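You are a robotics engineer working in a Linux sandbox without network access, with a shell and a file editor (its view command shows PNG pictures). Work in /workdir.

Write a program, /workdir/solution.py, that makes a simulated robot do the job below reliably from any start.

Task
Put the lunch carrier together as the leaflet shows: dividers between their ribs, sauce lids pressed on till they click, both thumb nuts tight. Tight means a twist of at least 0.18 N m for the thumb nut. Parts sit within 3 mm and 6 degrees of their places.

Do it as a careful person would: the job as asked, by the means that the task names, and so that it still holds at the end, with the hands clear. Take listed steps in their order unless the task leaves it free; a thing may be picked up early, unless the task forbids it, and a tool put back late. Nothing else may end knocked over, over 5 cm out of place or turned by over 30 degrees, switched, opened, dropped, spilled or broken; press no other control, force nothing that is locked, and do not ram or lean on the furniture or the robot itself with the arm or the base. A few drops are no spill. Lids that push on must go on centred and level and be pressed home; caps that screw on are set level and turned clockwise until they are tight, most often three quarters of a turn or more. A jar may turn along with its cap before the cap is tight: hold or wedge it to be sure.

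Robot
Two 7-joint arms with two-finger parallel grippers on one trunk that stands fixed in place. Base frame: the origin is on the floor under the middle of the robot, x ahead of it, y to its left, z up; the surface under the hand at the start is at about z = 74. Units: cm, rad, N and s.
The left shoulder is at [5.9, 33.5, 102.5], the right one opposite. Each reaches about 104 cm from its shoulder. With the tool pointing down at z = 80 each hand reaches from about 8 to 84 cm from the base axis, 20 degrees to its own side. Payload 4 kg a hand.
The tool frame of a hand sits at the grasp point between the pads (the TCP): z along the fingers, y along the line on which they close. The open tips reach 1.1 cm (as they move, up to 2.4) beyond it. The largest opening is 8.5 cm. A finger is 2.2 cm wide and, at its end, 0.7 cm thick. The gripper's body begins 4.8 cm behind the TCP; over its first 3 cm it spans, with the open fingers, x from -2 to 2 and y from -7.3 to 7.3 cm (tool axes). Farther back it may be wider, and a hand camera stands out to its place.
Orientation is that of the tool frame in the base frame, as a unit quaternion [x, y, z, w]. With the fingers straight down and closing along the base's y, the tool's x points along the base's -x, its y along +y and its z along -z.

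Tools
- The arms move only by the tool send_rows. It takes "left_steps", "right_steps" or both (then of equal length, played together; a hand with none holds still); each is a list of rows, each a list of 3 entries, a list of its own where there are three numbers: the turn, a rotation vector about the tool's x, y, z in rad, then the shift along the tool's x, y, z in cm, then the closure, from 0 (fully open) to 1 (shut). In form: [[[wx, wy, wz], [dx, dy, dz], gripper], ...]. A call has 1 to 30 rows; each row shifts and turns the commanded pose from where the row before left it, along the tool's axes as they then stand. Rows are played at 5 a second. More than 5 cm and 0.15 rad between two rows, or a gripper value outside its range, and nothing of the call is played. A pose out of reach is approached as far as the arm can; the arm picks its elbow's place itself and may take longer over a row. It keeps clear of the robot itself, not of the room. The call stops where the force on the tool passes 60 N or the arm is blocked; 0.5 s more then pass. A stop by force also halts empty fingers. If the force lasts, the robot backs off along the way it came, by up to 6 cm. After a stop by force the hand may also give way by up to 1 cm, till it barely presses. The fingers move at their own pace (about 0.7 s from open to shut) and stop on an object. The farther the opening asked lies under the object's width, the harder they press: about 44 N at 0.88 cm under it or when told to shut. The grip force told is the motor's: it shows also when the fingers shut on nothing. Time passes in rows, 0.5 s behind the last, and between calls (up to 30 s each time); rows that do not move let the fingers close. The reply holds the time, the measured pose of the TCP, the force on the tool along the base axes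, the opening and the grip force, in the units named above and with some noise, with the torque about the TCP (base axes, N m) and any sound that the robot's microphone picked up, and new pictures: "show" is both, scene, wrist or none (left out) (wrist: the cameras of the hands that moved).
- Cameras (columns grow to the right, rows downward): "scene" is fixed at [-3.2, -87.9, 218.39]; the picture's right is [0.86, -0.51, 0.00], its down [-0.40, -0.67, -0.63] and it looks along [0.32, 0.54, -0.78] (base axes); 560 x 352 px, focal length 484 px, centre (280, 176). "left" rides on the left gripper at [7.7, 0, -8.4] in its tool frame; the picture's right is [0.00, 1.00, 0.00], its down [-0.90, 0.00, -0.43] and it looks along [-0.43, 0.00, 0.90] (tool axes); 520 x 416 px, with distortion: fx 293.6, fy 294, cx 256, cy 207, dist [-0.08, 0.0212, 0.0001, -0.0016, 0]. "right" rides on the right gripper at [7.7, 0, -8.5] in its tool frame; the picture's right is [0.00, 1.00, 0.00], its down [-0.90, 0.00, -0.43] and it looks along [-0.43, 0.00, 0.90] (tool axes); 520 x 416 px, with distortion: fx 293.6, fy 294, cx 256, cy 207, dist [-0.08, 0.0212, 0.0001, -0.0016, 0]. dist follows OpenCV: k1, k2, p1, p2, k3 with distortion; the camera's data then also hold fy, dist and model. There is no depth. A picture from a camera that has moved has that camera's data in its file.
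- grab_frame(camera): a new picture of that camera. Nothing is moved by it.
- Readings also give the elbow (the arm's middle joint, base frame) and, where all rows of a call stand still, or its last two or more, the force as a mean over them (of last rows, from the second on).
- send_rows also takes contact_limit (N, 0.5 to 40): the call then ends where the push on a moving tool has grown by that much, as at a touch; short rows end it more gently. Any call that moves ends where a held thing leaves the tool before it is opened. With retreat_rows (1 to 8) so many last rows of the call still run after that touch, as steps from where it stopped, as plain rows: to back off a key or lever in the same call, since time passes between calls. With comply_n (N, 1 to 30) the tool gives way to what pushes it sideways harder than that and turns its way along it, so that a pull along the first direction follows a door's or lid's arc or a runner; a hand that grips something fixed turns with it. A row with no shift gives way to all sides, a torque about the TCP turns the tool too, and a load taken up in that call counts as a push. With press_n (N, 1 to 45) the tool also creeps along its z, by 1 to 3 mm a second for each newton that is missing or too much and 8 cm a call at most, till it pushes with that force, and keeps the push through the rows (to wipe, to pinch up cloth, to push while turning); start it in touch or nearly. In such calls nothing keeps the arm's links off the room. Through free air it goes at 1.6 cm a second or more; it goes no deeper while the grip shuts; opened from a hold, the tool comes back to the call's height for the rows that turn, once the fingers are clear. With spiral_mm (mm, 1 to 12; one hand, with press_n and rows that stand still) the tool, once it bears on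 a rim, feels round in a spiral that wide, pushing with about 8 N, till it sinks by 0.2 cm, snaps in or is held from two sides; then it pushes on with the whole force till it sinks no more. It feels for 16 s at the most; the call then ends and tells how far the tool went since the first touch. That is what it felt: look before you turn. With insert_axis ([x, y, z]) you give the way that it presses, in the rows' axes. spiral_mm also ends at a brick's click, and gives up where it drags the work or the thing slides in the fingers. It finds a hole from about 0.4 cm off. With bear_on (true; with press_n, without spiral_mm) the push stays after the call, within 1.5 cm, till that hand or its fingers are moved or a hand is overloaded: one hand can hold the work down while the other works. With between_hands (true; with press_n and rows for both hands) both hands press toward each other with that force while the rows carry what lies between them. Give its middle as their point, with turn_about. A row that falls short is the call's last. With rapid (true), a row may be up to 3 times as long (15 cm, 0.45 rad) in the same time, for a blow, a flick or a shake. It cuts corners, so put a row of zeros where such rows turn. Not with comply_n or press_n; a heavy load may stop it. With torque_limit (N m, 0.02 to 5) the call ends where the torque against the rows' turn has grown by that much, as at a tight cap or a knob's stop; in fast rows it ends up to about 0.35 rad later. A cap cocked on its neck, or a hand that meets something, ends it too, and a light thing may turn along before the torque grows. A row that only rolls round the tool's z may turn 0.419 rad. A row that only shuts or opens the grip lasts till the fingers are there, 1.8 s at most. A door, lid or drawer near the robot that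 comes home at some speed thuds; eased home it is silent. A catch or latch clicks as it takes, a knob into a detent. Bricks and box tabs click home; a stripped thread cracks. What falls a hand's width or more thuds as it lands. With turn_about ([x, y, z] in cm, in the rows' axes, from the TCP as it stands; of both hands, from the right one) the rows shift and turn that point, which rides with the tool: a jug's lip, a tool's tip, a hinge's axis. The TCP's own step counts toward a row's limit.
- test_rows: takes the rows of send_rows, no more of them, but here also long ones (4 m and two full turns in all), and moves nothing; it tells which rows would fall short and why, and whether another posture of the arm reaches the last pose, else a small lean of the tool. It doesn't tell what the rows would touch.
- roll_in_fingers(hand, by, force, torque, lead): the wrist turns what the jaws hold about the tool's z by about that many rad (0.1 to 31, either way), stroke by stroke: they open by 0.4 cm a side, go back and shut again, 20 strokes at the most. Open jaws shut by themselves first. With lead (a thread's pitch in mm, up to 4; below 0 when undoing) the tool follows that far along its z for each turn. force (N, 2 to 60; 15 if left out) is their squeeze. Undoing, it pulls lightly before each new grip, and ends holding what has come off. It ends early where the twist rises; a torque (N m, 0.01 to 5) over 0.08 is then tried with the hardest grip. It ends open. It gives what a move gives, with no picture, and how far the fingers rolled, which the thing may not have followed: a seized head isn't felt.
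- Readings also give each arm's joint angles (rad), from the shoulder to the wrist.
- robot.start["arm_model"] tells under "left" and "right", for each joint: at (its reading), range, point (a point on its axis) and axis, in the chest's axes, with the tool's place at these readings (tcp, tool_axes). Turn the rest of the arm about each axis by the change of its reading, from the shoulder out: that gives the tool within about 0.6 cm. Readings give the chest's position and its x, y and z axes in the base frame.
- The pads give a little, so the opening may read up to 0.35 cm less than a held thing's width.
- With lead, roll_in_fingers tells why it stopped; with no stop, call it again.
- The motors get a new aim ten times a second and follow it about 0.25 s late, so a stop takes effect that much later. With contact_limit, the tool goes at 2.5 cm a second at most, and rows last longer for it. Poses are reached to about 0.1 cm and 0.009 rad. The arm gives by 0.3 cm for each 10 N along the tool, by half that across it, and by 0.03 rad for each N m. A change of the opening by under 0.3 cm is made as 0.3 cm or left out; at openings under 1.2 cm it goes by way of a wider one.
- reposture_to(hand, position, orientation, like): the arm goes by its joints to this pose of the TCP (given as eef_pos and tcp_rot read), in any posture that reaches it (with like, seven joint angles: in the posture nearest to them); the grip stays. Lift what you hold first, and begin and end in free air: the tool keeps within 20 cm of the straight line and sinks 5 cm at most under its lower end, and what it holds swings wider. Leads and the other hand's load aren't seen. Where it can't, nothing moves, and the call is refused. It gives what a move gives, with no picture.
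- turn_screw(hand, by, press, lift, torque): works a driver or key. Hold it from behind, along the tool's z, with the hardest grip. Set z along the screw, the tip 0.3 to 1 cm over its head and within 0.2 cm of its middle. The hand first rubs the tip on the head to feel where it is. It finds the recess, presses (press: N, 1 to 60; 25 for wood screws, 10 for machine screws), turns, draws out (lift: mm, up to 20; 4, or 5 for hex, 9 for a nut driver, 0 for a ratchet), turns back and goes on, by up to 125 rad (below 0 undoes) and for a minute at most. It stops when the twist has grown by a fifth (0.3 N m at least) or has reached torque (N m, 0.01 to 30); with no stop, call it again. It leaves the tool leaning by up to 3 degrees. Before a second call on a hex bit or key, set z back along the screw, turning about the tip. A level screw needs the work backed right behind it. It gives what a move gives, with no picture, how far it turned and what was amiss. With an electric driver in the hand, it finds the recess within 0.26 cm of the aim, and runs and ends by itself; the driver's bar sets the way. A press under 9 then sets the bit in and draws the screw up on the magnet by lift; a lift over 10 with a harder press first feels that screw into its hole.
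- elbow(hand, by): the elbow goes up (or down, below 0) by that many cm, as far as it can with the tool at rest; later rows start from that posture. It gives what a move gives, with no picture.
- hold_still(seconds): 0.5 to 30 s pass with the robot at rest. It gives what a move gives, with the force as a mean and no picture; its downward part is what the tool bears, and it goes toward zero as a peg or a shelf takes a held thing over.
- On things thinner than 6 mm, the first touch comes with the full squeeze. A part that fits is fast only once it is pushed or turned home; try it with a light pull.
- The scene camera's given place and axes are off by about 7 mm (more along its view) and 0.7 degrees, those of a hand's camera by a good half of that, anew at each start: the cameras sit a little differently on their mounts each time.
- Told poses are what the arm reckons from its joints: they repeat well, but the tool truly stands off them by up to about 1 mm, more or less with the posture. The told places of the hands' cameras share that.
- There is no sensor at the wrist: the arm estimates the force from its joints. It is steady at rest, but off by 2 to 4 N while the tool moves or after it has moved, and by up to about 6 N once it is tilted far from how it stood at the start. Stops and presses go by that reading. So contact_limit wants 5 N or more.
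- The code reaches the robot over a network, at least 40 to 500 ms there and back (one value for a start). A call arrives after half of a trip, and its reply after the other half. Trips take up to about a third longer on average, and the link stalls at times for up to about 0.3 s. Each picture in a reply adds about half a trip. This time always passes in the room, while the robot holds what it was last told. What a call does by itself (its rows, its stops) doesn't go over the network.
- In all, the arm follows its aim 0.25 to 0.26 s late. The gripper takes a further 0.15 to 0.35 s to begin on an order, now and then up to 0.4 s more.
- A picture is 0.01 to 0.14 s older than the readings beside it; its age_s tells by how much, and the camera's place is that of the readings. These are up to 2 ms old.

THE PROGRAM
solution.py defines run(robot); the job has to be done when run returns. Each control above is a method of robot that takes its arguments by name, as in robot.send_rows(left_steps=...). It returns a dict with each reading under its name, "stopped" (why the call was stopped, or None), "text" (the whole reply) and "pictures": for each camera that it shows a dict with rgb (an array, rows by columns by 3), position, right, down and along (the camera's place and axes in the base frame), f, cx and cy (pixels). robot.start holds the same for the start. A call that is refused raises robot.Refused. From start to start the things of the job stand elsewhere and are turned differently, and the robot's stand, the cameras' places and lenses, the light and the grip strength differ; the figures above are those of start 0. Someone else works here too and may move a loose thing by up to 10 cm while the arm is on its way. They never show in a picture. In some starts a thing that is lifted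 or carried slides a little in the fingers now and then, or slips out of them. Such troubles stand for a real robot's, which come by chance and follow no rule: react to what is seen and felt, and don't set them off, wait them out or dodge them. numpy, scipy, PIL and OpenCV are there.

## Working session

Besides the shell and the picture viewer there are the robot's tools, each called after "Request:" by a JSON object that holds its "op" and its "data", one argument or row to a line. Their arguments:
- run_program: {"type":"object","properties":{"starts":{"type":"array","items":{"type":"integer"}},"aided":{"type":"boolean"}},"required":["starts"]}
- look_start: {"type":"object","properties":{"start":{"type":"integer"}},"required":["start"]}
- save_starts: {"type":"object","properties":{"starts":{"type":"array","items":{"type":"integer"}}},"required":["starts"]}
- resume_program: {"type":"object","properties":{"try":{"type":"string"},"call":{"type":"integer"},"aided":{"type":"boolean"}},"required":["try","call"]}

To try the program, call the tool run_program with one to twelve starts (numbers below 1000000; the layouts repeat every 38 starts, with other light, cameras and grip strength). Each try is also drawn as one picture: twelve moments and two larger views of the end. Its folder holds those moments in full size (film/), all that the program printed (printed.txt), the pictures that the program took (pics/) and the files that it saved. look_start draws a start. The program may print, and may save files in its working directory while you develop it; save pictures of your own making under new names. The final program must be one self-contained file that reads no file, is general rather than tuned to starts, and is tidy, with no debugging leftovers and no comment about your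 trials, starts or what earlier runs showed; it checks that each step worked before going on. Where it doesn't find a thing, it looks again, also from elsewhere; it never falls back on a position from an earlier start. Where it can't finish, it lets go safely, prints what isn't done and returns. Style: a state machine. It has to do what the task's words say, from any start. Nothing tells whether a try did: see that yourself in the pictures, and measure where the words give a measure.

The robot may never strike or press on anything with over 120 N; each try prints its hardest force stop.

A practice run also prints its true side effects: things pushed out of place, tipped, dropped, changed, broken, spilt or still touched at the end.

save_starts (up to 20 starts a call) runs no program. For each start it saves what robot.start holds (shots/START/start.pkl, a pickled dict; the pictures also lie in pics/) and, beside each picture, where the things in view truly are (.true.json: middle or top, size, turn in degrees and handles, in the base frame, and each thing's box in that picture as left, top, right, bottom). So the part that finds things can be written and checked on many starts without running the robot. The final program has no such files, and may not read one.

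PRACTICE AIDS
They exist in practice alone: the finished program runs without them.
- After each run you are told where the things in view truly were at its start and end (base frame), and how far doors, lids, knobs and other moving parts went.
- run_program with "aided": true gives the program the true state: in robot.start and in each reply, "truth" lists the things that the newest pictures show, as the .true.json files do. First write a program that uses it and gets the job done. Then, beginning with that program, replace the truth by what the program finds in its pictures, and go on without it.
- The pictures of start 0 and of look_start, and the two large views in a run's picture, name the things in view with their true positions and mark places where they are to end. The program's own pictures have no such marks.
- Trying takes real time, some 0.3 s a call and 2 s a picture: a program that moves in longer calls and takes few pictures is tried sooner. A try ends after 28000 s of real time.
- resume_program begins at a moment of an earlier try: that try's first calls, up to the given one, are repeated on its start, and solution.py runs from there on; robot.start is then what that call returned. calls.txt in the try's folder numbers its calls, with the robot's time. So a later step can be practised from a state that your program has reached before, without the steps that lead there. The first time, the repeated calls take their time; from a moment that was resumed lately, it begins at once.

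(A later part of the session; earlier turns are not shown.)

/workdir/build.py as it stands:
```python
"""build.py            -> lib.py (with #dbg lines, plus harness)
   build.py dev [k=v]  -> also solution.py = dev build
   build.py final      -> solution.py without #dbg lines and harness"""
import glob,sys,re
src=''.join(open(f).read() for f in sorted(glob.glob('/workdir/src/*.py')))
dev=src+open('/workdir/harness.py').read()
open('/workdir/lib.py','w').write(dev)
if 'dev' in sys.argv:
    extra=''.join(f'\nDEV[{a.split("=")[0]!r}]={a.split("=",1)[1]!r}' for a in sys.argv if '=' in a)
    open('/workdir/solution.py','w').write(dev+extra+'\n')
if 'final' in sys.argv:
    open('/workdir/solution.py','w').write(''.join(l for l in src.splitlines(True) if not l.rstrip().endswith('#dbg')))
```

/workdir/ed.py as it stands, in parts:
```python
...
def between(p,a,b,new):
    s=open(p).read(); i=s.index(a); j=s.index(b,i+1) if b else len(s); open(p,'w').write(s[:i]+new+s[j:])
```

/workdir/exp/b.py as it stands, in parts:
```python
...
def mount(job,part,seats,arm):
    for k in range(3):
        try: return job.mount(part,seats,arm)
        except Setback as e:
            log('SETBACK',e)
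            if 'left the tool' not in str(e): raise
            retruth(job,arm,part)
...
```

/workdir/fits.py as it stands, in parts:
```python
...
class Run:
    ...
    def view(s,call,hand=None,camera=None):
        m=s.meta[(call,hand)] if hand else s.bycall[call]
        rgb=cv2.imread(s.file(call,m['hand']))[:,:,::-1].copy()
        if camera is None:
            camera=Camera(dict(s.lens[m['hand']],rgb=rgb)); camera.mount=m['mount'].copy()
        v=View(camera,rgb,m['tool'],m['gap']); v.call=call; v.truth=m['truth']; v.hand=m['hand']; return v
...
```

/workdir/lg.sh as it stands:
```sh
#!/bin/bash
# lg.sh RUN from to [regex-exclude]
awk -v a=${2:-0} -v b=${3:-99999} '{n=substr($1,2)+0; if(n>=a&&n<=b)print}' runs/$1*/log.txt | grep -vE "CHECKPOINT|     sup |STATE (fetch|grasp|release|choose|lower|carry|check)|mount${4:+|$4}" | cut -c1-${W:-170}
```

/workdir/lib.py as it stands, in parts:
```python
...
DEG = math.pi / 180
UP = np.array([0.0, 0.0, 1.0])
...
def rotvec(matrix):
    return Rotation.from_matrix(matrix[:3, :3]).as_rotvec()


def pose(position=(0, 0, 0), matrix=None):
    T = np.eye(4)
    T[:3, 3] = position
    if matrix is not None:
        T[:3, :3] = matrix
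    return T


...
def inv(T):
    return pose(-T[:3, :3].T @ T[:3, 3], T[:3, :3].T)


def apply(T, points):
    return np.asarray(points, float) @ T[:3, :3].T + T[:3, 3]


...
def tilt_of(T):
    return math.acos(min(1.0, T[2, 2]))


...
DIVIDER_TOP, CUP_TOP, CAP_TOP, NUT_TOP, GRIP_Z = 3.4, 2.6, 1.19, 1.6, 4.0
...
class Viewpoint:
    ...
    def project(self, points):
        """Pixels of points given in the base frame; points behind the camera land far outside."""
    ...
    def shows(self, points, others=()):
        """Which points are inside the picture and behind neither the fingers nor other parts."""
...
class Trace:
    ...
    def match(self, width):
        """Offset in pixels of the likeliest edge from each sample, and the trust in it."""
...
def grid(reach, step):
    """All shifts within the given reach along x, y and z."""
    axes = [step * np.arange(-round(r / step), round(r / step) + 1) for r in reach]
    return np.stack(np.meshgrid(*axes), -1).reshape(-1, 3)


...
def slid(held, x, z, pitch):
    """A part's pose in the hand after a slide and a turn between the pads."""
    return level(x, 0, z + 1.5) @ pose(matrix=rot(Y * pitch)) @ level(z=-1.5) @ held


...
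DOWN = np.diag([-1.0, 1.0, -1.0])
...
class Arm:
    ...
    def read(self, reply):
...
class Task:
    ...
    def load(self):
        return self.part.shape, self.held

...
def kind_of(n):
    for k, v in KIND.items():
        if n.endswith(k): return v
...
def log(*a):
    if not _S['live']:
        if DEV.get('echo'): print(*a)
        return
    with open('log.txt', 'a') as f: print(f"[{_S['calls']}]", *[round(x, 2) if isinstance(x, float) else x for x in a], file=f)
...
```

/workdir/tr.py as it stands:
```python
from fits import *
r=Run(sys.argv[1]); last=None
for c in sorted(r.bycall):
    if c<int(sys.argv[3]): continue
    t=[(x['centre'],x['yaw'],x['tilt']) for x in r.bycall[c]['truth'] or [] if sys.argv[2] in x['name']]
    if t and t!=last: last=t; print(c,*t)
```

```bash
cd /workdir; cat > t32.py <<'E'
from fits import *
import re
D=pickle.load(open('div.pkl','rb'))
def old_ends(view,column):
    band = cv2.blur(view.lab[:, column - 12:column + 13], (3, 1))
    light, red, _ = band[np.arange(len(band)), band[..., 1].argmin(1)].T
    green = -red > 5 + 0.14 * light
    rows = np.flatnonzero(np.convolve(green, np.ones(9), "same") * green > 4.5)
    return np.array([rows[0] - 0.5, rows[-1] + 0.5])
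def streak(view, column):
    """The rows at which a thin upright green streak near this column begins and ends, and its shade."""
    red, green, blue = cv2.blur(view.rgb[:, column - 20:column + 21].astype(np.float32), (3, 1)).T
    verdure = (green - (red + blue) / 2) / (red + green + blue + 40)
    ridge = verdure[8:-8] - np.maximum(verdure[:-16], verdure[16:])
    middle = np.maximum(ridge, 0).sum(1).argmax()
    on = (ridge[max(middle-1,0):middle + 2].max(0) > 0.06)
    rows = np.flatnonzero(cv2.erode(on.astype(np.uint8), np.ones((9, 1))))
    if len(rows) < 15: return None
    lab = view.lab[:, column - 13 + middle:column - 10 + middle].mean(1)
    step = np.linalg.norm(np.diff(lab, axis=0), axis=1)
    ends=[]
    for row in (rows[0]-5, rows[-1]+4):
        near = np.clip(row + np.arange(-2, 3),0,len(step)-1)
        ends.append(np.average(near + 0.5, weights=step[near] ** 3+1e-9))
    return np.array(ends)
runs={}
res=[]
for o in D:
    r=runs.get(o['run']) or runs.setdefault(o['run'],Run(o['run']))
    v=r.view(o['call']); 
    column=round(v.project(apply(v.tool,np.array([[3.3,0,4],[3.3,0,.8],[-6.3,0,4],[-6.3,0,.8]])))[:,0].mean())
    e=np.array([float(x) for x in re.findall(r'-?\d+\.?\d*',o['line'])[:2]])
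    pred=old_ends(v,column)-e
    n=streak(v,column)
    res.append((o['run'],o['call'],'False' not in o['line'],e,None if n is None else n-pred,n))
last=None
for run,call,us,e,n,a in res:
    if run!=last: print(); print(run[2:3]+run[9:12],end=' '); last=run
    print(f"{call}{'' if us else 'h'}:", 'None' if n is None else f"{n[0]:.1f},{n[1]:.1f}" if '56' not in run else f"({a[0]:.1f},{a[1]:.1f})",end='  ')
E
OMP_NUM_THREADS=1 python t32.py
```

```text
412 121: -1.2,-0.3  123: -0.7,-0.3  125h: 5.2,0.1  200: -1.1,-0.4  202: -0.7,-0.3  204h: 117.2,-7.9  208: -2.2,-8.4  210h: 120.3,1.0  
413 95: -1.3,-0.2  97: -0.9,0.1  99h: 2.9,0.2  175: -1.2,0.7  177: -0.6,0.8  179h: 134.5,1.1  
416 131: -2.4,0.9  133: 1.3,0.6  135h: 5.1,1.9  213: -2.9,0.3  215: 0.3,0.0  217h: 137.0,2.2  
417 90: -0.8,0.1  93: -0.6,0.3  95h: 2.2,0.4  168: -0.7,0.2  170: -0.4,0.4  172h: 123.6,0.7  
419 115: 0.0,1.3  117: 0.4,1.8  119h: 2.2,1.5  198: -0.6,0.0  200: -0.5,0.1  202h: 122.8,0.3  
421 89: -0.5,0.8  92: -0.5,1.0  94h: 5.1,1.0  173: -0.1,1.5  175: 0.4,1.6  177h: 131.9,1.9  
423 136: -0.9,0.5  138: -0.5,0.8  140h: 3.0,1.0  220: 0.0,1.0  222: 0.3,1.2  224h: 119.1,1.4  
424 113: -1.1,-0.5  115: -0.8,-0.3  117h: 4.5,-0.4  196: -0.6,0.1  198: -0.3,0.2  200h: 125.1,0.4  
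425 115: -1.3,0.0  117: -0.8,0.4  119h: 5.1,0.6  200: -1.1,-0.3  202: -0.5,0.7  204h: 129.1,0.3  
427 98: -1.6,-1.0  117: -1.2,0.6  119: -0.8,0.7  121h: 3.4,0.9  
428 93: -1.0,-0.1  95: -0.5,0.1  97h: 3.8,0.1  177: -0.9,0.1  179: -0.3,0.3  181h: 129.7,0.5  
49 158: -0.5,1.4  160: 0.3,1.7  162h: 4.3,1.8  242: 0.1,2.7  244: 0.4,2.9  246h: 140.7,3.7  250: 0.4,3.0  252h: 141.4,3.7  256: 0.4,2.9  258h: 138.5,3.7  262: 0.5,3.0  264h: 141.8,3.7  268: 0.7,2.8  287: -0.3,1.3  289: -0.6,1.2  291h: 142.1,1.9  
642 92: 0.0,0.8  94: 0.6,1.0  96h: 0.9,1.3  173: -0.6,1.3  175: -0.2,1.3  177h: 126.6,1.6  
644 120: -1.2,-0.3  122: -0.6,-0.1  124h: 5.8,0.3  197: 0.1,0.7  199: 0.8,0.8  201h: 124.6,1.1  
646 126: -0.5,0.7  128: 0.3,0.9  130h: -0.8,2.1  207: 0.3,0.7  209: 0.6,1.0  211h: 120.9,1.4  
649 110: -0.5,0.3  112: -0.2,0.5  114h: 3.4,0.6  199: -1.2,0.6  201: -1.0,0.1  203h: 129.5,0.5  
653 155: -0.9,0.6  157: -0.6,0.7  159h: 1.9,0.8  238: -0.9,0.6  240: -0.6,0.5  242h: 122.3,0.8  
656 93: (172.5,376.9)  95: (173.1,377.2)  97h: (173.1,377.3)  106: (173.0,378.2)  108h: (173.4,348.5)  112: (173.9,347.7)  114h: (173.3,347.5)  127: (173.8,347.3)  147: (174.3,378.0)  151: (174.9,378.1)  160: (174.7,378.7)  188: (179.9,386.7)  
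658 113: -0.7,0.2  115: -0.1,0.4  117h: 1.2,0.6  213: -0.3,1.6  215: 0.2,0.8  217h: 124.7,1.3  
660 94: -1.2,0.3  96: -0.5,0.3  98h: 3.6,0.5  179: -0.3,0.3  181: -0.1,0.4  183h: 136.4,0.6  
664 92: -0.0,0.5  94: 0.6,0.6  96h: 1.6,0.8  178: -1.5,-0.2  180: -1.3,0.1  182h: 125.5,0.1  
667 110: -0.8,0.7  112: -0.3,1.5  114h: 2.4,1.1  194: -1.4,-0.2  196: -1.0,-0.2  198h: 129.7,0.3  
672 155: -0.3,1.1  157: 0.6,2.5  159h: 2.5,1.8  253: 0.2,0.9  255: -0.3,0.2  257h: 156.6,0.7  
673 107: -0.5,0.8  110: -0.5,1.4  112h: 3.4,1.3  196: -1.3,-0.5  198: -0.7,-0.6  200h: 5.6,-1.0  
```

```bash
cd /workdir; cat ed.py; cp -r src src_026
python - <<'E'
from ed import *
between(D,'def find_held_divider','def finger_view','''def green_streak(view, column):
    """The rows at which a thin upright green streak near this column begins and ends, and how
    sharply its colour changes at each row.  None if there is no such streak."""
    red, green, blue = cv2.blur(view.rgb[:, column - 20:column + 21].astype(np.float32), (3, 1)).T
    greenness = (green - (red + blue) / 2) / (red + green + blue + 40)
    ridge = greenness[8:-8] - np.maximum(greenness[:-16], greenness[16:])
    middle = np.maximum(ridge[1:-1], 0).sum(1).argmax()
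    rows = np.flatnonzero(cv2.erode(np.uint8(ridge[middle:middle + 3].max(0) > 0.06), np.ones((9, 1))))
    if len(rows) < 15:
        return None
    colour = view.lab[:, column - 12 + middle:column - 9 + middle].mean(1)
    change = np.linalg.norm(np.gradient(colour, axis=0), axis=1)
    near = np.clip(np.array([[rows[0] - 4], [rows[-1] + 4]]) + np.arange(-3, 4), 0, len(change) - 1)
    ends = np.average(near, axis=1, weights=change[near] ** 3 + 1e-9)
    return ends, change * np.isin(np.arange(len(change)), rows)


def find_held_divider(view, held, others):
    """The same for a divider, which the camera sees edge on.

    Its corners show as the two ends of a green streak and as a change of shade along it.
    """
    corners = np.array([(x * (4.87 - 0.13 * (z == 0)), 0, z) for x in (-1, 1) for z in (0, DIVIDER_TOP)])
    columns, rows = view.project(apply(view.tool @ held, corners)).T
    streak = green_streak(view, round(columns.mean()))
    if streak is None:
        return None
    ends, shade = streak[0], np.minimum(cv2.dilate(streak[1], np.ones((3, 1))).ravel() / 2.5, 1.0)
    tip = apply(view.tool @ held, corners[rows.argmin()] + np.outer((-0.5, 0, 0.5), Y))
    whole, errors = view.shows(tip, others).all(), np.abs(ends - (rows.min(), rows.max()))
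    log("     ends", ends - (rows.min(), rows.max()), whole)  #dbg
    if errors[1] < 5.5 and not whole or errors.max() < 3.5:
        return held
    shifts, best = grid((1.6, 0, 1.6), 0.04), (14.0, None)
    for pitch in np.arange(-25, 25.1) * DEG:
        points = apply(slid(held, 0, 0, pitch), corners)
        seen = view.project(apply(view.tool, points + shifts[:, None]))[..., 1]
        inner = seen[:, np.linalg.norm(points - view.camera.mount[:3, 3], axis=1).argmin()]
        cost = ((np.stack([seen.min(1), seen.max(1)], 1) - ends) ** 2).sum(1) + shifts ** 2 @ (8, 0, 2) \\
            + abs(pitch) / (4 * DEG) - 4 * np.interp(inner, np.arange(len(shade)), shade)
        if cost.min() < best[0]:
            best = cost.min(), slid(held, *shifts[cost.argmin(), ::2], pitch)
    return best[1] if whole else None


''')
E
python build.py; cat t11.py; cat > t33.py <<'E'
from fits import *
D=pickle.load(open('div.pkl','rb'))
for run,call,ref in (('024_start12',208,200),('024_start12',204,200),('026_start56',106,93),('026_start56',108,93),('026_start56',112,93),('026_start56',127,93),('026_start56',160,147),('026_start56',188,188),('026_start56',95,93)):
    o=[o for o in D if o['run'].startswith(run) and o['call']==call][0]; o0=[o for o in D if o['run'].startswith(run) and o['call']==ref][0]
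    r=Run(o['run']); v=r.view(call)
    c0=apply(inv(o0['meta']['tool']),np.array(o0['truth']['centre'])); c=apply(inv(o['meta']['tool']),np.array(o['truth']['centre']))
    held=pose((c0[0],0,c0[2]+DIVIDER_TOP/2),DOWN)
    h=find_held_divider(v,held,[])
    print(run,call,'true shift',c-c0,'tilt',o['truth']['tilt'],'tool tilt %.1f'%(180-tilt_of(v.tool)/DEG),'est',None if h is None else (apply(h,UP*DIVIDER_TOP/2)-apply(held,UP*DIVIDER_TOP/2),rotvec(h@inv(held))/DEG))
E
OMP_NUM_THREADS=1 python t33.py
```

```text
B,C,D,E,F,G,H=['/workdir/src/'+n+'.py' for n in 'b_shapes c_edges d_fit e_find f_arm g_plan h_job'.split()]
def sub(p,a,b,n=1):
    s=open(p).read(); assert s.count(a)>=1,(p,a); open(p,'w').write(s.replace(a,b) if n==0 else s.replace(a,b,n))
def between(p,a,b,new):
    s=open(p).read(); i=s.index(a); j=s.index(b,i+1) if b else len(s); open(p,'w').write(s[:i]+new+s[j:])
import sys,pickle
from lib import *
import lib
class R: start=None
def load(p):
    r=R(); job,_=restore(r,p); return job
job=load(sys.argv[1])
t=job.task; part=t.part; print(part)
obs=job.scene.obstacles(part)
seat=t.seats[0]
for arm in job.arms[:1]:
  for lean in (0,-5,5,10):
    grasp=[g for g,c in t.grip.grasps()][(0,-5,5,-10,10).index(lean)]
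    print(lean,[ (a,round(min(obs.clearance(seat.goal@level(z=h,yaw=a*DEG)@grasp,t.grip.release) for h in (0,.7,1.5,3,5)),2),arm.reaches(seat.goal@level(yaw=a*DEG)@grasp)) for a in (-30,-15,0,15,30,150,165,180,195,210)])
print(desc(seat.goal), desc(job.latest('pot').T), desc(inv(job.latest('pot').T)@seat.goal))
024_start12 208 true shift [0.051 0.008 0.205] tilt 3 tool tilt 0.1 est (array([-0.003,  0.   ,  0.276]), array([0., 3., 0.]))
024_start12 204 true shift [0.079 0.021 0.245] tilt 3 tool tilt 0.2 est None
026_start56 106 true shift [ 0.17  -0.044  0.011] tilt 10 tool tilt 10.0 est (array([0., 0., 0.]), array([0., 0., 0.]))
026_start56 108 true shift [ 0.402 -0.038  0.321] tilt 24 tool tilt 7.6 est (array([0.115, 0.   , 0.596]), array([ 0., 16.,  0.]))
026_start56 112 true shift [ 0.39  -0.008  0.35 ] tilt 23 tool tilt 7.1 est (array([0.075, 0.   , 0.676]), array([ 0., 16.,  0.]))
026_start56 127 true shift [0.248 0.059 0.371] tilt 12 tool tilt 5.3 est (array([0.138, 0.   , 0.577]), array([ 0., 17.,  0.]))
026_start56 160 true shift [ 0.007 -0.103 -0.026] tilt 12 tool tilt 12.2 est (array([0.16, 0.  , 0.04]), array([0., 0., 0.]))
026_start56 188 true shift [0. 0. 0.] tilt 0 tool tilt 0.1 est (array([0., 0., 0.]), array([0., 0., 0.]))
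026_start56 95 true shift [-0.025 -0.047 -0.025] tilt 4 tool tilt 4.3 est (array([0., 0., 0.]), array([0., 0., 0.]))
```

```bash
cd /workdir; W=200 ./lg.sh 026_start49 418 445 | head -30; sed -n '/^def bar_shape/,/^def cup_shape/p;/^def cup_shape/,/^def divider_shape/p' src/b_shapes.py; python - <<'E'
import json
for t in json.load(open('/workdir/shots/0/pics/000_scene.true.json')) if True else []:
    if isinstance(t,dict) and any(k in t['name'] for k in ('divider','bar','cup','nut')): print(t['name'],t['size'])
E
```

```text
[418]   refit bar 63.43,-36.33,73.92 yaw 1.7 tilt 0.3 moved [-0.    0.   -0.02] sup 0.76 225 [0.02 0.02 0.05]
[424]   last look [ 0.03 -0.01  0.03] 0.7 120
[426]   at grasp [0.05 0.07 0.05] gap 1.56 40.9
[428]   held bar [-0.03  0.05 -0.01] [-0.27  0.2  -0.22] 1.56
[429]    STOP send_rows stopped in row 4 (right hand): the held thing left the tool; the commanded pose is now the measured one
[429] SETBACK it slipped out of the fingers
[429] STATE recover bar 866.2
[431] STATE search bar 869.4
[437]     candidates bar ['0.29 63.56,-38.92,73.28 yaw -1.7 tilt 0.6', '0.18 66.82,-34.84,72.92 yaw 0.0 tilt 1.6', '0.18 63.65,-34.84,72.98 yaw 0.0 tilt 0.5']
[437]     candidates bar ['0.60 63.68,-37.45,75.26 yaw -1.5 tilt 93.0', '0.57 41.56,-32.78,72.53 yaw 89.6 tilt 66.9', '0.55 41.52,-38.27,72.46 yaw 89.7 tilt 66.9', '0.48 60.61,-32.97,74.24 yaw 0.0 til
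[437]   located bar 63.68,-37.45,75.26 yaw -1.5 tilt 93.0 0.6
[437] SETBACK there is no way to take it to its place
[437] STATE recover bar 886.6
[437] STATE search bar 886.6
[443]     candidates bar ['0.34 63.56,-38.75,73.68 yaw -1.6 tilt 3.3', '0.20 68.84,-39.36,74.82 yaw 2.3 tilt 13.2', '0.19 58.70,-39.10,75.12 yaw 175.5 tilt 4.8']
[443]     candidates bar ['0.69 63.65,-37.65,75.12 yaw -1.4 tilt 96.2', '0.38 51.19,-50.71,72.75 yaw 0.2 tilt 78.5', '0.35 60.09,-33.04,75.00 yaw 0.1 tilt 69.8', '0.32 63.86,-33.04,75.02 yaw 0.0 tilt 
[443]   located bar 63.65,-37.65,75.12 yaw -1.4 tilt 96.2 0.69
[443] SETBACK there is no way to take it to its place
[443] STATE recover bar 911.0
[443] STATE search bar 911.0
def bar_shape():
    s = Shape()
    for side in (-1, 1):
        s.line("plate", (-7.8, side * 1.19, 0.37), (7.8, side * 1.19, 0.37), 26, UP, side * Y)
        s.line("plate", (side * 7.8, -1.19, 0.37), (side * 7.8, 1.19, 0.37), 8, UP, side * X)
        s.circle("hole", 0.49, 0.37, 12, side * ROD_X, hole=True)
        s.bar("leg", (side * 2.8, 0, 0.7), (side * 2.8, 0, 3.0), 0.29, 4)
    s.bar("grip", (-2.05, 0, GRIP_Z), (2.05, 0, GRIP_Z), 0.76, 10, bright=1)
    s.solids += [("box", (-2.0, -0.7, 3.3), (2.0, 0.7, 4.7)), ("box", (-7.7, -1.1, 0.0), (7.7, 1.1, 0.2))]
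    return s.done(np.array([(x, y, 0.37) for x in (-5.4, -4.2, -1.0, 1.0, 4.2, 5.4) for y in (-0.6, 0.6)]))


def frame_shape():
    s = Shape()
    for side, turn in ((1, 0.0), (-1, math.pi)):
        x = side * ROD_X
        s.circle("rim", 5.61, FRAME_FLOOR, 26, span=(turn + 0.22, turn + math.pi - 0.22))
        s.line("tab", (side * 7.77, -1, FRAME_FLOOR), (side * 7.77, 1, FRAME_FLOOR), 5, UP, side * X)
        for y in (-1.05, 1.05):
            s.line("tab", (side * 5.7, y, FRAME_FLOOR), (side * 7.77, y, FRAME_FLOOR), 5, UP, np.sign(y) * Y)
        s.bar(RODS[side > 0], (x, 0, 1.0), (x, 0, ROD_TOP - 1.5), 0.385, 22)
        s.bar(RODS[side > 0], (x, 0, ROD_TOP - 1.2), (x, 0, ROD_TOP - 0.2), 0.4, 5)
        s.circle(RODS[side > 0], 0.31, ROD_TOP, 12, x)
        s.solids += [("wall", x, 0.25, 0.0, ROD_TOP - 0.1)]
    return s.done(ring(3.0, FRAME_FLOOR))


def cup_shape():
def cup_shape():
    s = Shape()
    s.circle("rim", 1.98, CUP_TOP, 32)
    s.circle("rim", 1.68, CUP_TOP, 32, hole=True)
    s.bar("wall", (0, 0, 0.3), (0, 0, 2.4), 1.98, 6)
    s.circle("wall", 1.98, 0.0, 32, foot=True)
    s.solids += [("wall", 0.0, 1.85, 0.0, 2.55), ("disc", 0.0, 1.85, 0.1)]
    return s.done(np.vstack([ring(1.98, 1.4), ring(1.83, CUP_TOP), ring(1.68, 1.8)]))


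def cap_shape():
    s = Shape()
    s.circle("top", 2.01, CAP_TOP, 40)
    s.circle("rim", 2.1, 1.08, 40, border=True)
    s.circle("wall", 2.1, 0.5, 40, foot=True)
    s.solids += [("disc", 0.0, 1.95, 1.0), ("disc", 0.0, 2.0, 0.65)]
    return s.done(np.vstack([ring(1.3, CAP_TOP), ring(2.1, 0.85), ring(1.85, 0.5)]))


def nut_shape():
    s = Shape()
    s.circle("rim", 1.25, 1.54, 32, border=True)
    s.circle("wall", 1.25, 0.54, 32, foot=True, border=True)
    s.bar("wall", (0, 0, 0.55), (0, 0, 1.5), 1.25, 5)
    s.solids += [("disc", 0.0, 1.15, 1.5), ("wall", 0.0, 1.15, 0.55, 1.5)]
    return s.done(np.vstack([ring(0.85, NUT_TOP), ring(1.26, 1.0)]))


def divider_shape():
```

```bash
cd /workdir; W=170 ./lg.sh 026_start53 505 660 "candidates|sup 0\.[4-9]" | grep -v "held nut" | head -50;  W=170 ./lg.sh 026_start72 583 600 "candidates" | head -20; grep -n "SETBACK" runs/026_start53/log.txt
```

```text
[511]   settled [-0.02  0.01  1.69] [-0.09  0.15  0.29] [-0.4 -0.4 -0.6]
[511] STATE screw nut 1070.5
[513]   on rod 0.7 [ 0.6  0.2 -0.2]
[525]   run down 21 0.08 [-0.3 -0.6 -0.5]
[532]   rel [ 0.05 -0.02 -0.01] tilt 0.23 yaw 0.0
[532] ==  nut right 3.69 0.00,0.00,2.84 yaw -75.0 tilt 0.0 to 56.48,3.59,92.19 yaw -45.0 tilt 0.0
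[543]   last look [0.05 0.07 0.04] 0.51 42
[545]   at grasp [-0.    0.06 -0.01] gap 2.4 24.4
[551]   refit frame 51.41,8.55,74.01 yaw -45.3 tilt 0.1 moved [-0.39  0.34  0.04] sup 0.36 27 [0.13 0.13 0.09]
[554]   settled [0.01 0.03 1.64] [ 0.23 -0.08  0.07] [-1.2 -0.1 -0.7]
[554] STATE screw nut 1222.7
[556]   on rod 1.41 [-1.7 -0.2  1. ]
[560]   on rod 1.43 [ 0.1 -0.3  0.2]
[567]   on rod 1.43 [-0.2 -1.9 -0.1]
[571]   on rod 1.43 [ 0.  -1.   1.5]
[578]   on rod 1.42 [-0.8 -0.9  1. ]
[585]   on rod 1.44 [-1.  -0.7  0.2]
[588]   on rod 1.41 [-0.5 -1.6  0.4]
[588] SETBACK it does not go on
[588] STATE recover nut 1257.5
[598]   settled [0.   0.01 1.62] [ 0.03 -0.02  0.06] [ 0.1 -0.4 -0.6]
[598] STATE screw nut 1269.3
[600]   on rod 0.68 [-0.3  0.4  1.3]
[612]   run down 21 -0.0 [-0.9 -0.7 -0.8]
[619]   rel [ 0.05 -0.03 -0.02] tilt 0.23 yaw 0.0
[619] STATE steady None 1384.3
[623] STATE take_hold None 1390.6
[623]   brace 2.58 46.89,13.55,94.28 yaw -60.0 tilt 35.0
[628]   holds left 2.6 [-3.5  0.3  3.6]
[631] STATE tighten None 1412.5
[634]   stroke 99.95 0.04 [-0.06 -0.15  0.  ] [-1.1 -4.3 -1.4] 2.52  False
[637]   stroke 67.43 0.09 [ 0.05 -0.1   0.15] [-1.  -0.6  0.8] 2.44  True
[640]   twist 0.11 
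[641]   twist -0.02 
[642]   twist -0.08 
[643]   twist -0.07 
[644]   twist -0.09 
[645]   twist 0.34 
[645] STATE take_hold None 1442.1
[645]   brace 2.63 57.12,2.97,94.29 yaw 135.0 tilt 35.0
[650]   holds right 2.56 [-3.6 -3.2  2. ]
[654] STATE tighten None 1467.9
[657]   stroke 20.91 -0.08 [-0.23 -0.07 -0.28] [-1.6  2.4  1.5] 2.4 snap True
[660]   twist 0.1 snap
[583]   run down 21 0.18 [-1.2  0.1  5. ]
[590]   refit nut 50.24,10.01,92.24 yaw 133.7 tilt 0.4 moved [-0.25  0.22  0.04] sup 0.42 84 [0.05 0.05 0.06]
[590]   refit bar 54.66,4.33,91.67 yaw -51.4 tilt 0.1 moved [-0.37 -0.69  0.02] sup 0.31 144 [0.03 0.03 0.06]
[590]   rel [ 0.62 -0.1   0.04] tilt 0.37 yaw 0.0
[590] SETBACK it does not sit in its place
[590] STATE recover nut 1463.4
[592] STATE search nut 1467.3
[597]   refit bar 54.32,4.80,91.72 yaw -52.1 tilt 0.1 moved [-0.34  0.48  0.05] sup 0.42 145 [0.02 0.02 0.04]
[597]   refit frame 54.34,4.80,74.00 yaw 127.6 tilt 0.1 moved [ 0.02 -0.02  0.02] sup 0.52 107 [0.05 0.05 0.04]
[597]   at seat? 50.32,10.02,92.19 yaw 124.7 tilt 2.0 0.64
[597]   rel [-0.    0.   -0.03] tilt 2.0 yaw 0.0
[597] STATE steady None 1482.2
85:[100] SETBACK it has been moved
95:[108] SETBACK there is no way to take it to its place
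596:[588] SETBACK it does not go on
```

```bash
cd /workdir; W=130 ./lg.sh 026_start53 546 553;  W=130 ./lg.sh 026_start53 590 597; python tr.py 026_start53 nut 545 | cut -c1-100; echo; W=130 ./lg.sh 026_start58 510 516; python tr.py 026_start58 nut 505| cut -c1-100; echo; W=130 ./lg.sh 026_start64 440 445; python tr.py 026_start64 nut 436| head -5 | cut -c1-100;echo; W=130 ./lg.sh 026_start73 464 472; python tr.py 026_start73 nut 460| head -6 | cut -c1-100
```

```text
[547]   held nut [ 0.03  0.   -0.02] [ 0.02 -0.31 -0.  ] 2.4
[549]   held nut [ 0.  0. -0.] [ 0.   -0.05 -0.  ] 2.4
[549]   refit bar 51.89,8.20,91.72 yaw -44.8 tilt 0.3 moved [ 0.   -0.03  0.  ] sup 0.61 74 [0.08 0.08 0.12]
[549]   refit frame 51.85,8.16,73.97 yaw -45.0 tilt 0.1 moved [ 0.03 -0.03 -0.  ] sup 0.74 12 [0.4  0.4  0.15]
[551]   held nut [-0.  0.  0.] [0.01 0.02 0.  ] 2.4
[551]   refit bar 51.87,8.22,91.76 yaw -44.8 tilt 0.2 moved [-0.05  0.05  0.04] sup 0.58 150 [0.05 0.05 0.09]
[551]   refit frame 51.41,8.55,74.01 yaw -45.3 tilt 0.1 moved [-0.39  0.34  0.04] sup 0.36 27 [0.13 0.13 0.09]
[592]   held nut [-0.   -0.01  0.  ] [0. 0. 0.] 2.4
[592]   refit bar 51.91,8.21,91.73 yaw -44.8 tilt 0.2 moved [ 0.43 -0.35 -0.03] sup 0.52 68 [0.06 0.03 0.09]
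[592]   refit frame 51.86,8.12,73.99 yaw -45.2 tilt 0.1 moved [ 0.02 -0.08 -0.02] sup 0.72 87 [0.03 0.04 0.05]
[594]   held nut [ 0.  0. -0.] [-0.03 -0.01 -0.  ] 2.4
[594]   refit bar 51.90,8.21,91.76 yaw -44.8 tilt 0.1 moved [-0.03  0.08  0.03] sup 0.54 142 [0.02 0.02 0.04]
[594]   refit frame 51.86,8.12,73.99 yaw -45.2 tilt 0.2 moved [ 0.03 -0.08 -0.  ] sup 0.69 90 [0.03 0.04 0.05]
547 ([51.3, -24.7, 79.1], 127.0, 0) ([47.2, 12.9, 92.9], -78.0, 0)
549 ([54.6, 5.7, 99.1], 157.0, 1) ([47.2, 12.9, 92.9], -78.0, 0)
551 ([56.5, 3.5, 95.1], 157.0, 1) ([47.2, 12.9, 92.9], -78.0, 0)
592 ([48.3, 0.2, 96.0], 157.0, 0) ([47.2, 12.9, 92.9], -78.0, 0)
594 ([56.5, 3.6, 95.1], 157.0, 0) ([47.2, 12.9, 92.9], -78.0, 0)
616 ([56.5, 3.5, 92.9], -142.0, 0) ([47.3, 12.9, 92.9], -78.0, 0)

[511]   held nut [-0. -0.  0.] [-0.04  0.03 -0.  ] 2.45
[513]   held nut [-0.14 -0.01  0.03] [-0.04 -8.06 -0.  ] 2.45
[513]   refit bar 52.00,7.95,91.70 yaw 134.4 tilt 0.3 moved [ 0.02 -0.02  0.03] sup 0.56 73 [0.03 0.03 0.13]
[513]   refit frame 51.97,8.00,73.99 yaw 133.9 tilt 0.1 moved [ 0.07 -0.01  0.01] sup 0.58 61 [0.06 0.05 0.07]
[515]   held nut [ 0.14 -0.01 -0.04] [0.05 7.9  0.  ] 2.45
[515]   refit bar 52.01,7.94,91.76 yaw 134.2 tilt 0.3 moved [-0.06  0.    0.06] sup 0.52 97 [0.03 0.03 0.1 ]
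[515]   refit frame 51.96,8.00,74.00 yaw 133.9 tilt 0.2 moved [ 0.04 -0.    0.01] sup 0.55 113 [0.04 0.04 0.07]
505 ([49.7, -24.5, 75.6], 180.0, 0) ([56.6, 3.3, 92.9], -89.0, 0)
511 ([49.7, -24.5, 79.1], 177.0, 2) ([56.6, 3.3, 92.9], -89.0, 0)
513 ([51.6, 8.5, 99.0], -157.0, 3) ([56.6, 3.3, 92.9], -89.0, 0)
515 ([47.4, 12.9, 95.2], -157.0, 10) ([56.6, 3.3, 92.9], -89.0, 0)
556 ([47.2, 12.9, 92.9], -99.0, 0) ([56.3, 3.3, 92.9], -90.0, 0)

[441]   held nut [-0.02  0.   -0.03] [ 0.02 -0.21  0.  ] 2.49
[443]   held nut [-0.01  0.01  0.01] [ 0.    0.07 -0.  ] 2.49
[443]   refit bar 53.14,7.03,91.57 yaw 136.4 tilt 0.6 moved [ 0.08 -0.   -0.09] sup 0.62 73 [0.04 0.03 0.08]
[443]   refit frame 52.95,6.92,73.90 yaw -44.5 tilt 0.1 moved [-0.08 -0.05 -0.02] sup 0.48 77 [0.06 0.07 0.13]
[445]   held nut [ 0.14 -0.01 -0.19] [-0.08 -0.13  0.  ] 2.49
[445]   refit bar 53.13,7.02,91.61 yaw 136.6 tilt 0.5 moved [0.07 0.05 0.04] sup 0.54 101 [0.03 0.02 0.06]
[445]   refit frame 52.97,6.97,73.89 yaw -44.1 tilt 0.2 moved [-0.05  0.   -0.01] sup 0.46 145 [0.04 0.04 0.08]
437 ([48.5, -25.2, 75.6], 177.0, 0) ([48.2, -31.0, 75.6], 177.0, 0)
441 ([48.5, -25.2, 75.6], 177.0, 0) ([48.1, -31.0, 79.1], 176.0, 1)
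443 ([48.5, -25.2, 75.6], 177.0, 0) ([47.1, 1.6, 96.3], -151.0, 1)
445 ([48.5, -25.2, 75.6], 177.0, 0) ([48.2, 11.6, 95.2], -151.0, 1)
483 ([48.5, -25.2, 75.6], 177.0, 0) ([48.1, 11.8, 93.0], 67.0, 0)

[466]   held nut [-0.   -0.    0.04] [-0.06  0.38 -0.  ] 2.59
[466]   refit bar 55.06,14.02,91.70 yaw 134.9 tilt 0.5 moved [ 0.02 -0.   -0.  ] sup 0.62 82 [0.03 0.03 0.09]
[466]   refit frame 55.09,14.09,73.96 yaw 135.6 tilt 0.2 moved [-0.04  0.09 -0.01] sup 0.5 64 [0.05 0.06 0.08]
[468]   held nut [ 0.16  0.01 -0.25] [-0.01 -0.07 -0.  ] 2.59
[468]   refit bar 55.05,14.03,91.71 yaw 134.6 tilt 0.5 moved [ 0.02 -0.07  0.01] sup 0.54 116 [0.03 0.03 0.07]
[468]   refit frame 55.06,14.06,73.97 yaw 135.4 tilt 0.1 moved [-0.05  0.03  0.02] sup 0.46 135 [0.04 0.04 0.08]
463 ([56.7, -14.0, 79.1], -102.0, 0) ([57.6, -20.8, 75.6], 130.0, 0)
466 ([55.5, 13.7, 99.0], 4.0, 4) ([57.6, -20.8, 75.6], 130.0, 0)
468 ([59.6, 9.5, 95.2], 4.0, 5) ([57.6, -20.8, 75.6], 130.0, 0)
521 ([59.7, 9.4, 92.9], 66.0, 0) ([57.6, -20.8, 75.6], 130.0, 0)
536 ([59.7, 9.4, 92.9], 66.0, 0) ([57.7, -20.8, 79.1], 129.0, 1)
539 ([59.7, 9.4, 92.9], 66.0, 0) ([62.8, 27.0, 77.1], 148.0, 5)
```

```bash
cd /workdir; cat > t34.py <<'E'
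from fits import *
import re
rows=[]
for d in sorted(glob.glob('/workdir/runs/02[46]_start*')):
    if not os.path.exists(d+'/log.txt'): continue
    r=Run(os.path.basename(d)); L=open(d+'/log.txt').read().splitlines(); ref=None
    for i,l in enumerate(L):
        if 'at grasp' in l: ref=None
        m=re.match(r'\[(\d+)\] +sup (\S+) (\S+) (\d+) (\d+)',l)
        if m:
            c=int(m.group(1)); a,b=float(m.group(2)),float(m.group(3)); h=re.match(r'.*held (.*?) \[(.*?)\] \[(.*?)\]',L[i+1])
            if not h: rows.append((d[-11:],c,'?',a,b,m.group(4),'none')); continue
            kind=h.group(1).split()[-1]; mm=r.bycall[c]
            tr=[x for x in mm['truth'] or [] if kind_of(x['name'])==kind]
            if not tr: continue
            tr=min(tr,key=lambda x:np.linalg.norm(np.array(x['centre'])-mm['tool'][:3,3])); loc=apply(inv(mm['tool']),np.array(tr['centre']))
            if ref is None: ref=loc
            if b>max(a+.07,.38): rows.append((d[-11:],c,kind,a,b,m.group(4),'est',h.group(2),h.group(3),'true',loc-ref))
for x in sorted(rows,key=lambda x:x[2]): print(*x)
E
OMP_NUM_THREADS=1 python t34.py | sed 's/_start/_/; s/  */ /g' | cut -c1-130
```

```text
024_25 504 ? 0.19 0.06 37 none
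024_25 508 ? 0.17 0.05 37 none
024_25 512 ? 0.19 0.07 37 none
024_25 516 ? 0.18 0.07 37 none
024_25 550 ? 0.15 0.04 37 none
024_25 554 ? 0.18 0.04 36 none
024_25 558 ? 0.15 0.06 37 none
024_17 423 bar 0.42 0.55 58 est -0.09 -0.03 0.54 0.49 3.22 -0.32 true [0. 0. 0.]
024_17 435 bar 0.56 0.65 59 est 0.21 -0.06 0.27 0.85 0.31 -0.09 true [0.205 0.021 0.609]
026_44 436 bar 0.44 0.55 58 est 0.07 -0.02 0.51 0.09 3.02 -0.22 true [0. 0. 0.]
026_46 452 bar 0.36 0.48 57 est 0.04 0.03 0.61 0.13 3.77 -0.46 true [-0.001 -0.016 0.02 ]
024_12 341 cap 0.61 0.69 69 est -0.08 -0.03 0.1 1.35 -2.04 0.07 true [ 0.009 0.052 -0.028]
024_12 343 cap 0.36 0.5 68 est 0.07 -0.02 -0.12 -1.64 -4.46 -0.17 true [ 0.061 0.071 -0.068]
024_12 378 cap 0.57 0.65 73 est -0.13 -0.01 0.14 1.85 -1.95 0.09 true [-0.048 0.05 0.048]
024_13 327 cap 0.39 0.48 70 est -0.03 -0.04 0. -0.7 -6.3 -0.05 true [ 0.072 0.001 -0.058]
024_23 403 cap 0.4 0.56 55 est 0.17 -0.02 -0.24 -0.08 -0.11 -0. true [ 0.017 -0.015 0.008]
024_24 336 cap 0.54 0.74 69 est -0.05 0. 0.4 -0.15 -0.21 -0. true [-0.024 0.054 0.39 ]
026_44 341 cap 0.28 0.51 76 est -0.14 -0.04 0.01 2.1 -9.3 0.14 true [-0.012 -0.006 -0.076]
024_12 45 cup 0.4 0.48 51 est -0.08 -0.04 0.07 1.01 -3.02 0.03 true [0. 0. 0.]
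026_58 297 cup 0.39 0.47 43 est 0.1 0.01 -0.12 0.21 0.11 0. true [-0.12 0.126 0.006]
026_58 320 cup 0.47 0.55 53 est 0.03 -0.01 -0.16 -0.71 -2.2 -0.03 true [ 0.008 -0.174 0.016]
026_72 337 cup 0.37 0.47 49 est -0.07 -0.01 0.24 0.42 -1.99 0.03 true [ 0.053 -0.045 0.158]
024_28 42 frame 0.38 0.59 148 est -0.43 -0.01 0.14 0.02 -0.77 1.46 true [-0.159 0.092 0.054]
026_72 106 frame 0.43 0.61 146 est 0.33 0.03 0.16 -0.23 0.45 1.62 true [ 0.2 0.068 -0.005]
024_19 483 nut 0.37 0.46 34 est 0.15 -0. -0.19 0.05 -0.13 0. true [-0.064 0.028 -0.011]
024_19 572 nut 0.38 0.46 40 est 0.12 0.01 -0.22 0.14 -2.99 -0. true [0. 0. 0.]
026_58 513 nut 0.37 0.45 24 est -0.14 -0.01 0.03 -0.04 -8.06 -0. true [ 0.009 -0.036 0.07 ]
026_60 454 nut 0.37 0.46 23 est -0.03 0.01 -0.03 0.04 -3.86 0. true [-0.042 -0.016 0.029]
026_64 445 nut 0.34 0.42 26 est 0.14 -0.01 -0.19 -0.08 -0.13 0. true [-0.055 0.089 -0.021]
026_72 568 nut 0.3 0.42 26 est 0.03 -0.02 -0.12 0.12 -4.09 0. true [ 0.039 -0.073 0.05 ]
026_73 468 nut 0.3 0.39 34 est 0.16 0.01 -0.25 -0.01 -0.07 -0. true [-0.027 0.006 0.027]
024_17 63 pot 0.38 0.71 109 est -0.07 0.01 0.34 -0.26 0. 2.99 true [-0.135 0.025 0.244]
024_21 244 pot 0.15 0.68 106 est -0.1 -0.01 0.5 -0. -0.91 0.98 true [0.033 0.006 0.45 ]
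026_60 156 pot 0.3 0.65 89 est 0.01 0.02 0.46 -0.06 0.08 -0.41 true [-0.022 0.065 0.45 ]
026_72 128 pot 0.41 0.68 92 est 0.03 -0.01 0.31 -0.15 -0.49 -2.74 true [0.117 0.004 0.332]
026_73 81 pot 0.38 0.7 102 est -0.06 0. 0.27 -0.05 0.13 3.08 true [-0.06 -0.041 0.225]
```

```bash
cd /workdir; cat > t35.py <<'E'
from fits import *
for run,calls,kind in (('024_start17',range(420,440),'bar'),('026_start44',range(430,445),'bar'),('026_start46',range(448,460),'bar'),('026_start58',range(436,450),'bar'),('026_start44',range(336,344),'cap')):
    r=Run(run); L=open(r.d+'/log.txt').read().splitlines()
    for c in calls:
        h=[l for l in L if l.startswith(f'[{c}]') and (' held ' in l or '  sup ' in l or 'seated' in l)]
        if h and c in r.bycall:
            mm=r.bycall[c]; tr=[x for x in mm['truth'] or [] if kind_of(x['name'])==kind]
            tr=min(tr,key=lambda x:np.linalg.norm(np.array(x['centre'])-mm['tool'][:3,3]))
            print(run,apply(inv(mm['tool']),np.array(tr['centre'])),tr['tilt'],'%.1f'%(180-tilt_of(mm['tool'])/DEG),*[' '.join(x.split()) for x in h])
        elif h: print(run,*h)
E
OMP_NUM_THREADS=1 python t35.py | cut -c1-170
```

```text
024_start17 [-0.116 -0.061  2.87 ] 0 0.0 [423] sup 0.42 0.55 58 59 [423] held bar [-0.09 -0.03 0.54] [ 0.49 3.22 -0.32] 1.55
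024_start17 [-0.064 -0.048  3.249] 3 3.4 [425] sup 0.58 0.6 61 62 [425] held bar [ 0.09 -0.03 0.02] [ 0.12 -0.36 0.56] 1.55
024_start17 [-0.037 -0.081  3.305] 3 2.8 [427] sup 0.45 0.5 62 63 [427] held bar [-0.02 -0.01 0. ] [ 0.09 -0.19 0.16] 1.55
024_start17 [431]   seated [ 0.03 -0.09  0.32] [ 1.4 -1.6 -0.3]
024_start17 [ 0.089 -0.04   3.479] 2 2.7 [435] sup 0.56 0.65 59 61 [435] held bar [ 0.21 -0.06 0.27] [ 0.85 0.31 -0.09] 1.58
024_start17 [ 0.086 -0.057  3.42 ] 2 3.1 [437] sup 0.49 0.49 61 63 [437] held bar [-0.02 -0.02 0.01] [ 0.18 -0.34 0.11] 1.58
026_start44 [ 0.07  -0.045  2.73 ] 0 0.2 [436] sup 0.44 0.55 58 59 [436] held bar [ 0.07 -0.02 0.51] [ 0.09 3.02 -0.22] 1.56
026_start44 [ 0.139 -0.013  2.727] 3 2.5 [438] sup 0.61 0.61 59 59 [438] held bar [-0. -0. -0.03] [-0.27 0.95 0.42] 1.56
026_start44 [ 0.06  -0.08   2.762] 4 3.6 [440] sup 0.51 0.53 59 57 [440] held bar [-0.04 -0.01 0.02] [ 0.6 -0.31 0.03] 1.56
026_start46 [-0.018  0.035  2.79 ] 1 0.3 [450] sup 0.51 0.54 57 57 [450] held bar [-0.01 0.04 0.02] [-0.46 -0.24 0.06] 1.56
026_start46 [-0.019  0.019  2.81 ] 1 0.6 [452] sup 0.36 0.48 57 59 [452] held bar [0.04 0.03 0.61] [ 0.13 3.77 -0.46] 1.56
026_start46 [0.076 0.057 2.8  ] 4 3.6 [454] sup 0.43 0.45 59 59 [454] held bar [-0.04 -0.02 -0.01] [-0.28 0.44 0.54] 1.56
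026_start46 [459]   seated [-0.01 -0.03 -0.28] [-0.6 -2.  -0.6]
026_start58 [-0.046  0.032  2.94 ] 0 0.2 [445] sup 0.59 0.59 58 60 [445] held bar [-0.05 -0.02 -0.01] [0.2 0.31 0.55] 1.55
026_start58 [-0.06  -0.015  2.97 ] 1 0.6 [447] sup 0.51 0.46 58 60 [447] held bar [-0.03 0.03 0.03] [-0.19 -0.66 -0.41] 1.55
026_start58 [-0.006 -0.023  2.94 ] 0 0.4 [449] sup 0.46 0.43 58 62 [449] held bar [ 0.04 -0.01 -0. ] [0.12 0.07 0.18] 1.55
026_start44 [0.252 0.024 2.255] 0 12.4 [338] sup 0.27 0.36 76 72 [338] held yellow cap [0. 0. 0.] [0. 0. 0.] 4.23
026_start44 [0.24  0.019 2.179] 13 0.2 [341] sup 0.28 0.51 76 72 [341] held yellow cap [-0.14 -0.04 0.01] [ 2.1 -9.3 0.14] 4.23
026_start44 [ 0.236 -0.027  2.226] 4 9.4 [343] sup 0.46 0.53 70 70 [343] held yellow cap [-0.14 0. 0.11] [ 0.31 -9.21 0.03] 4.23
```

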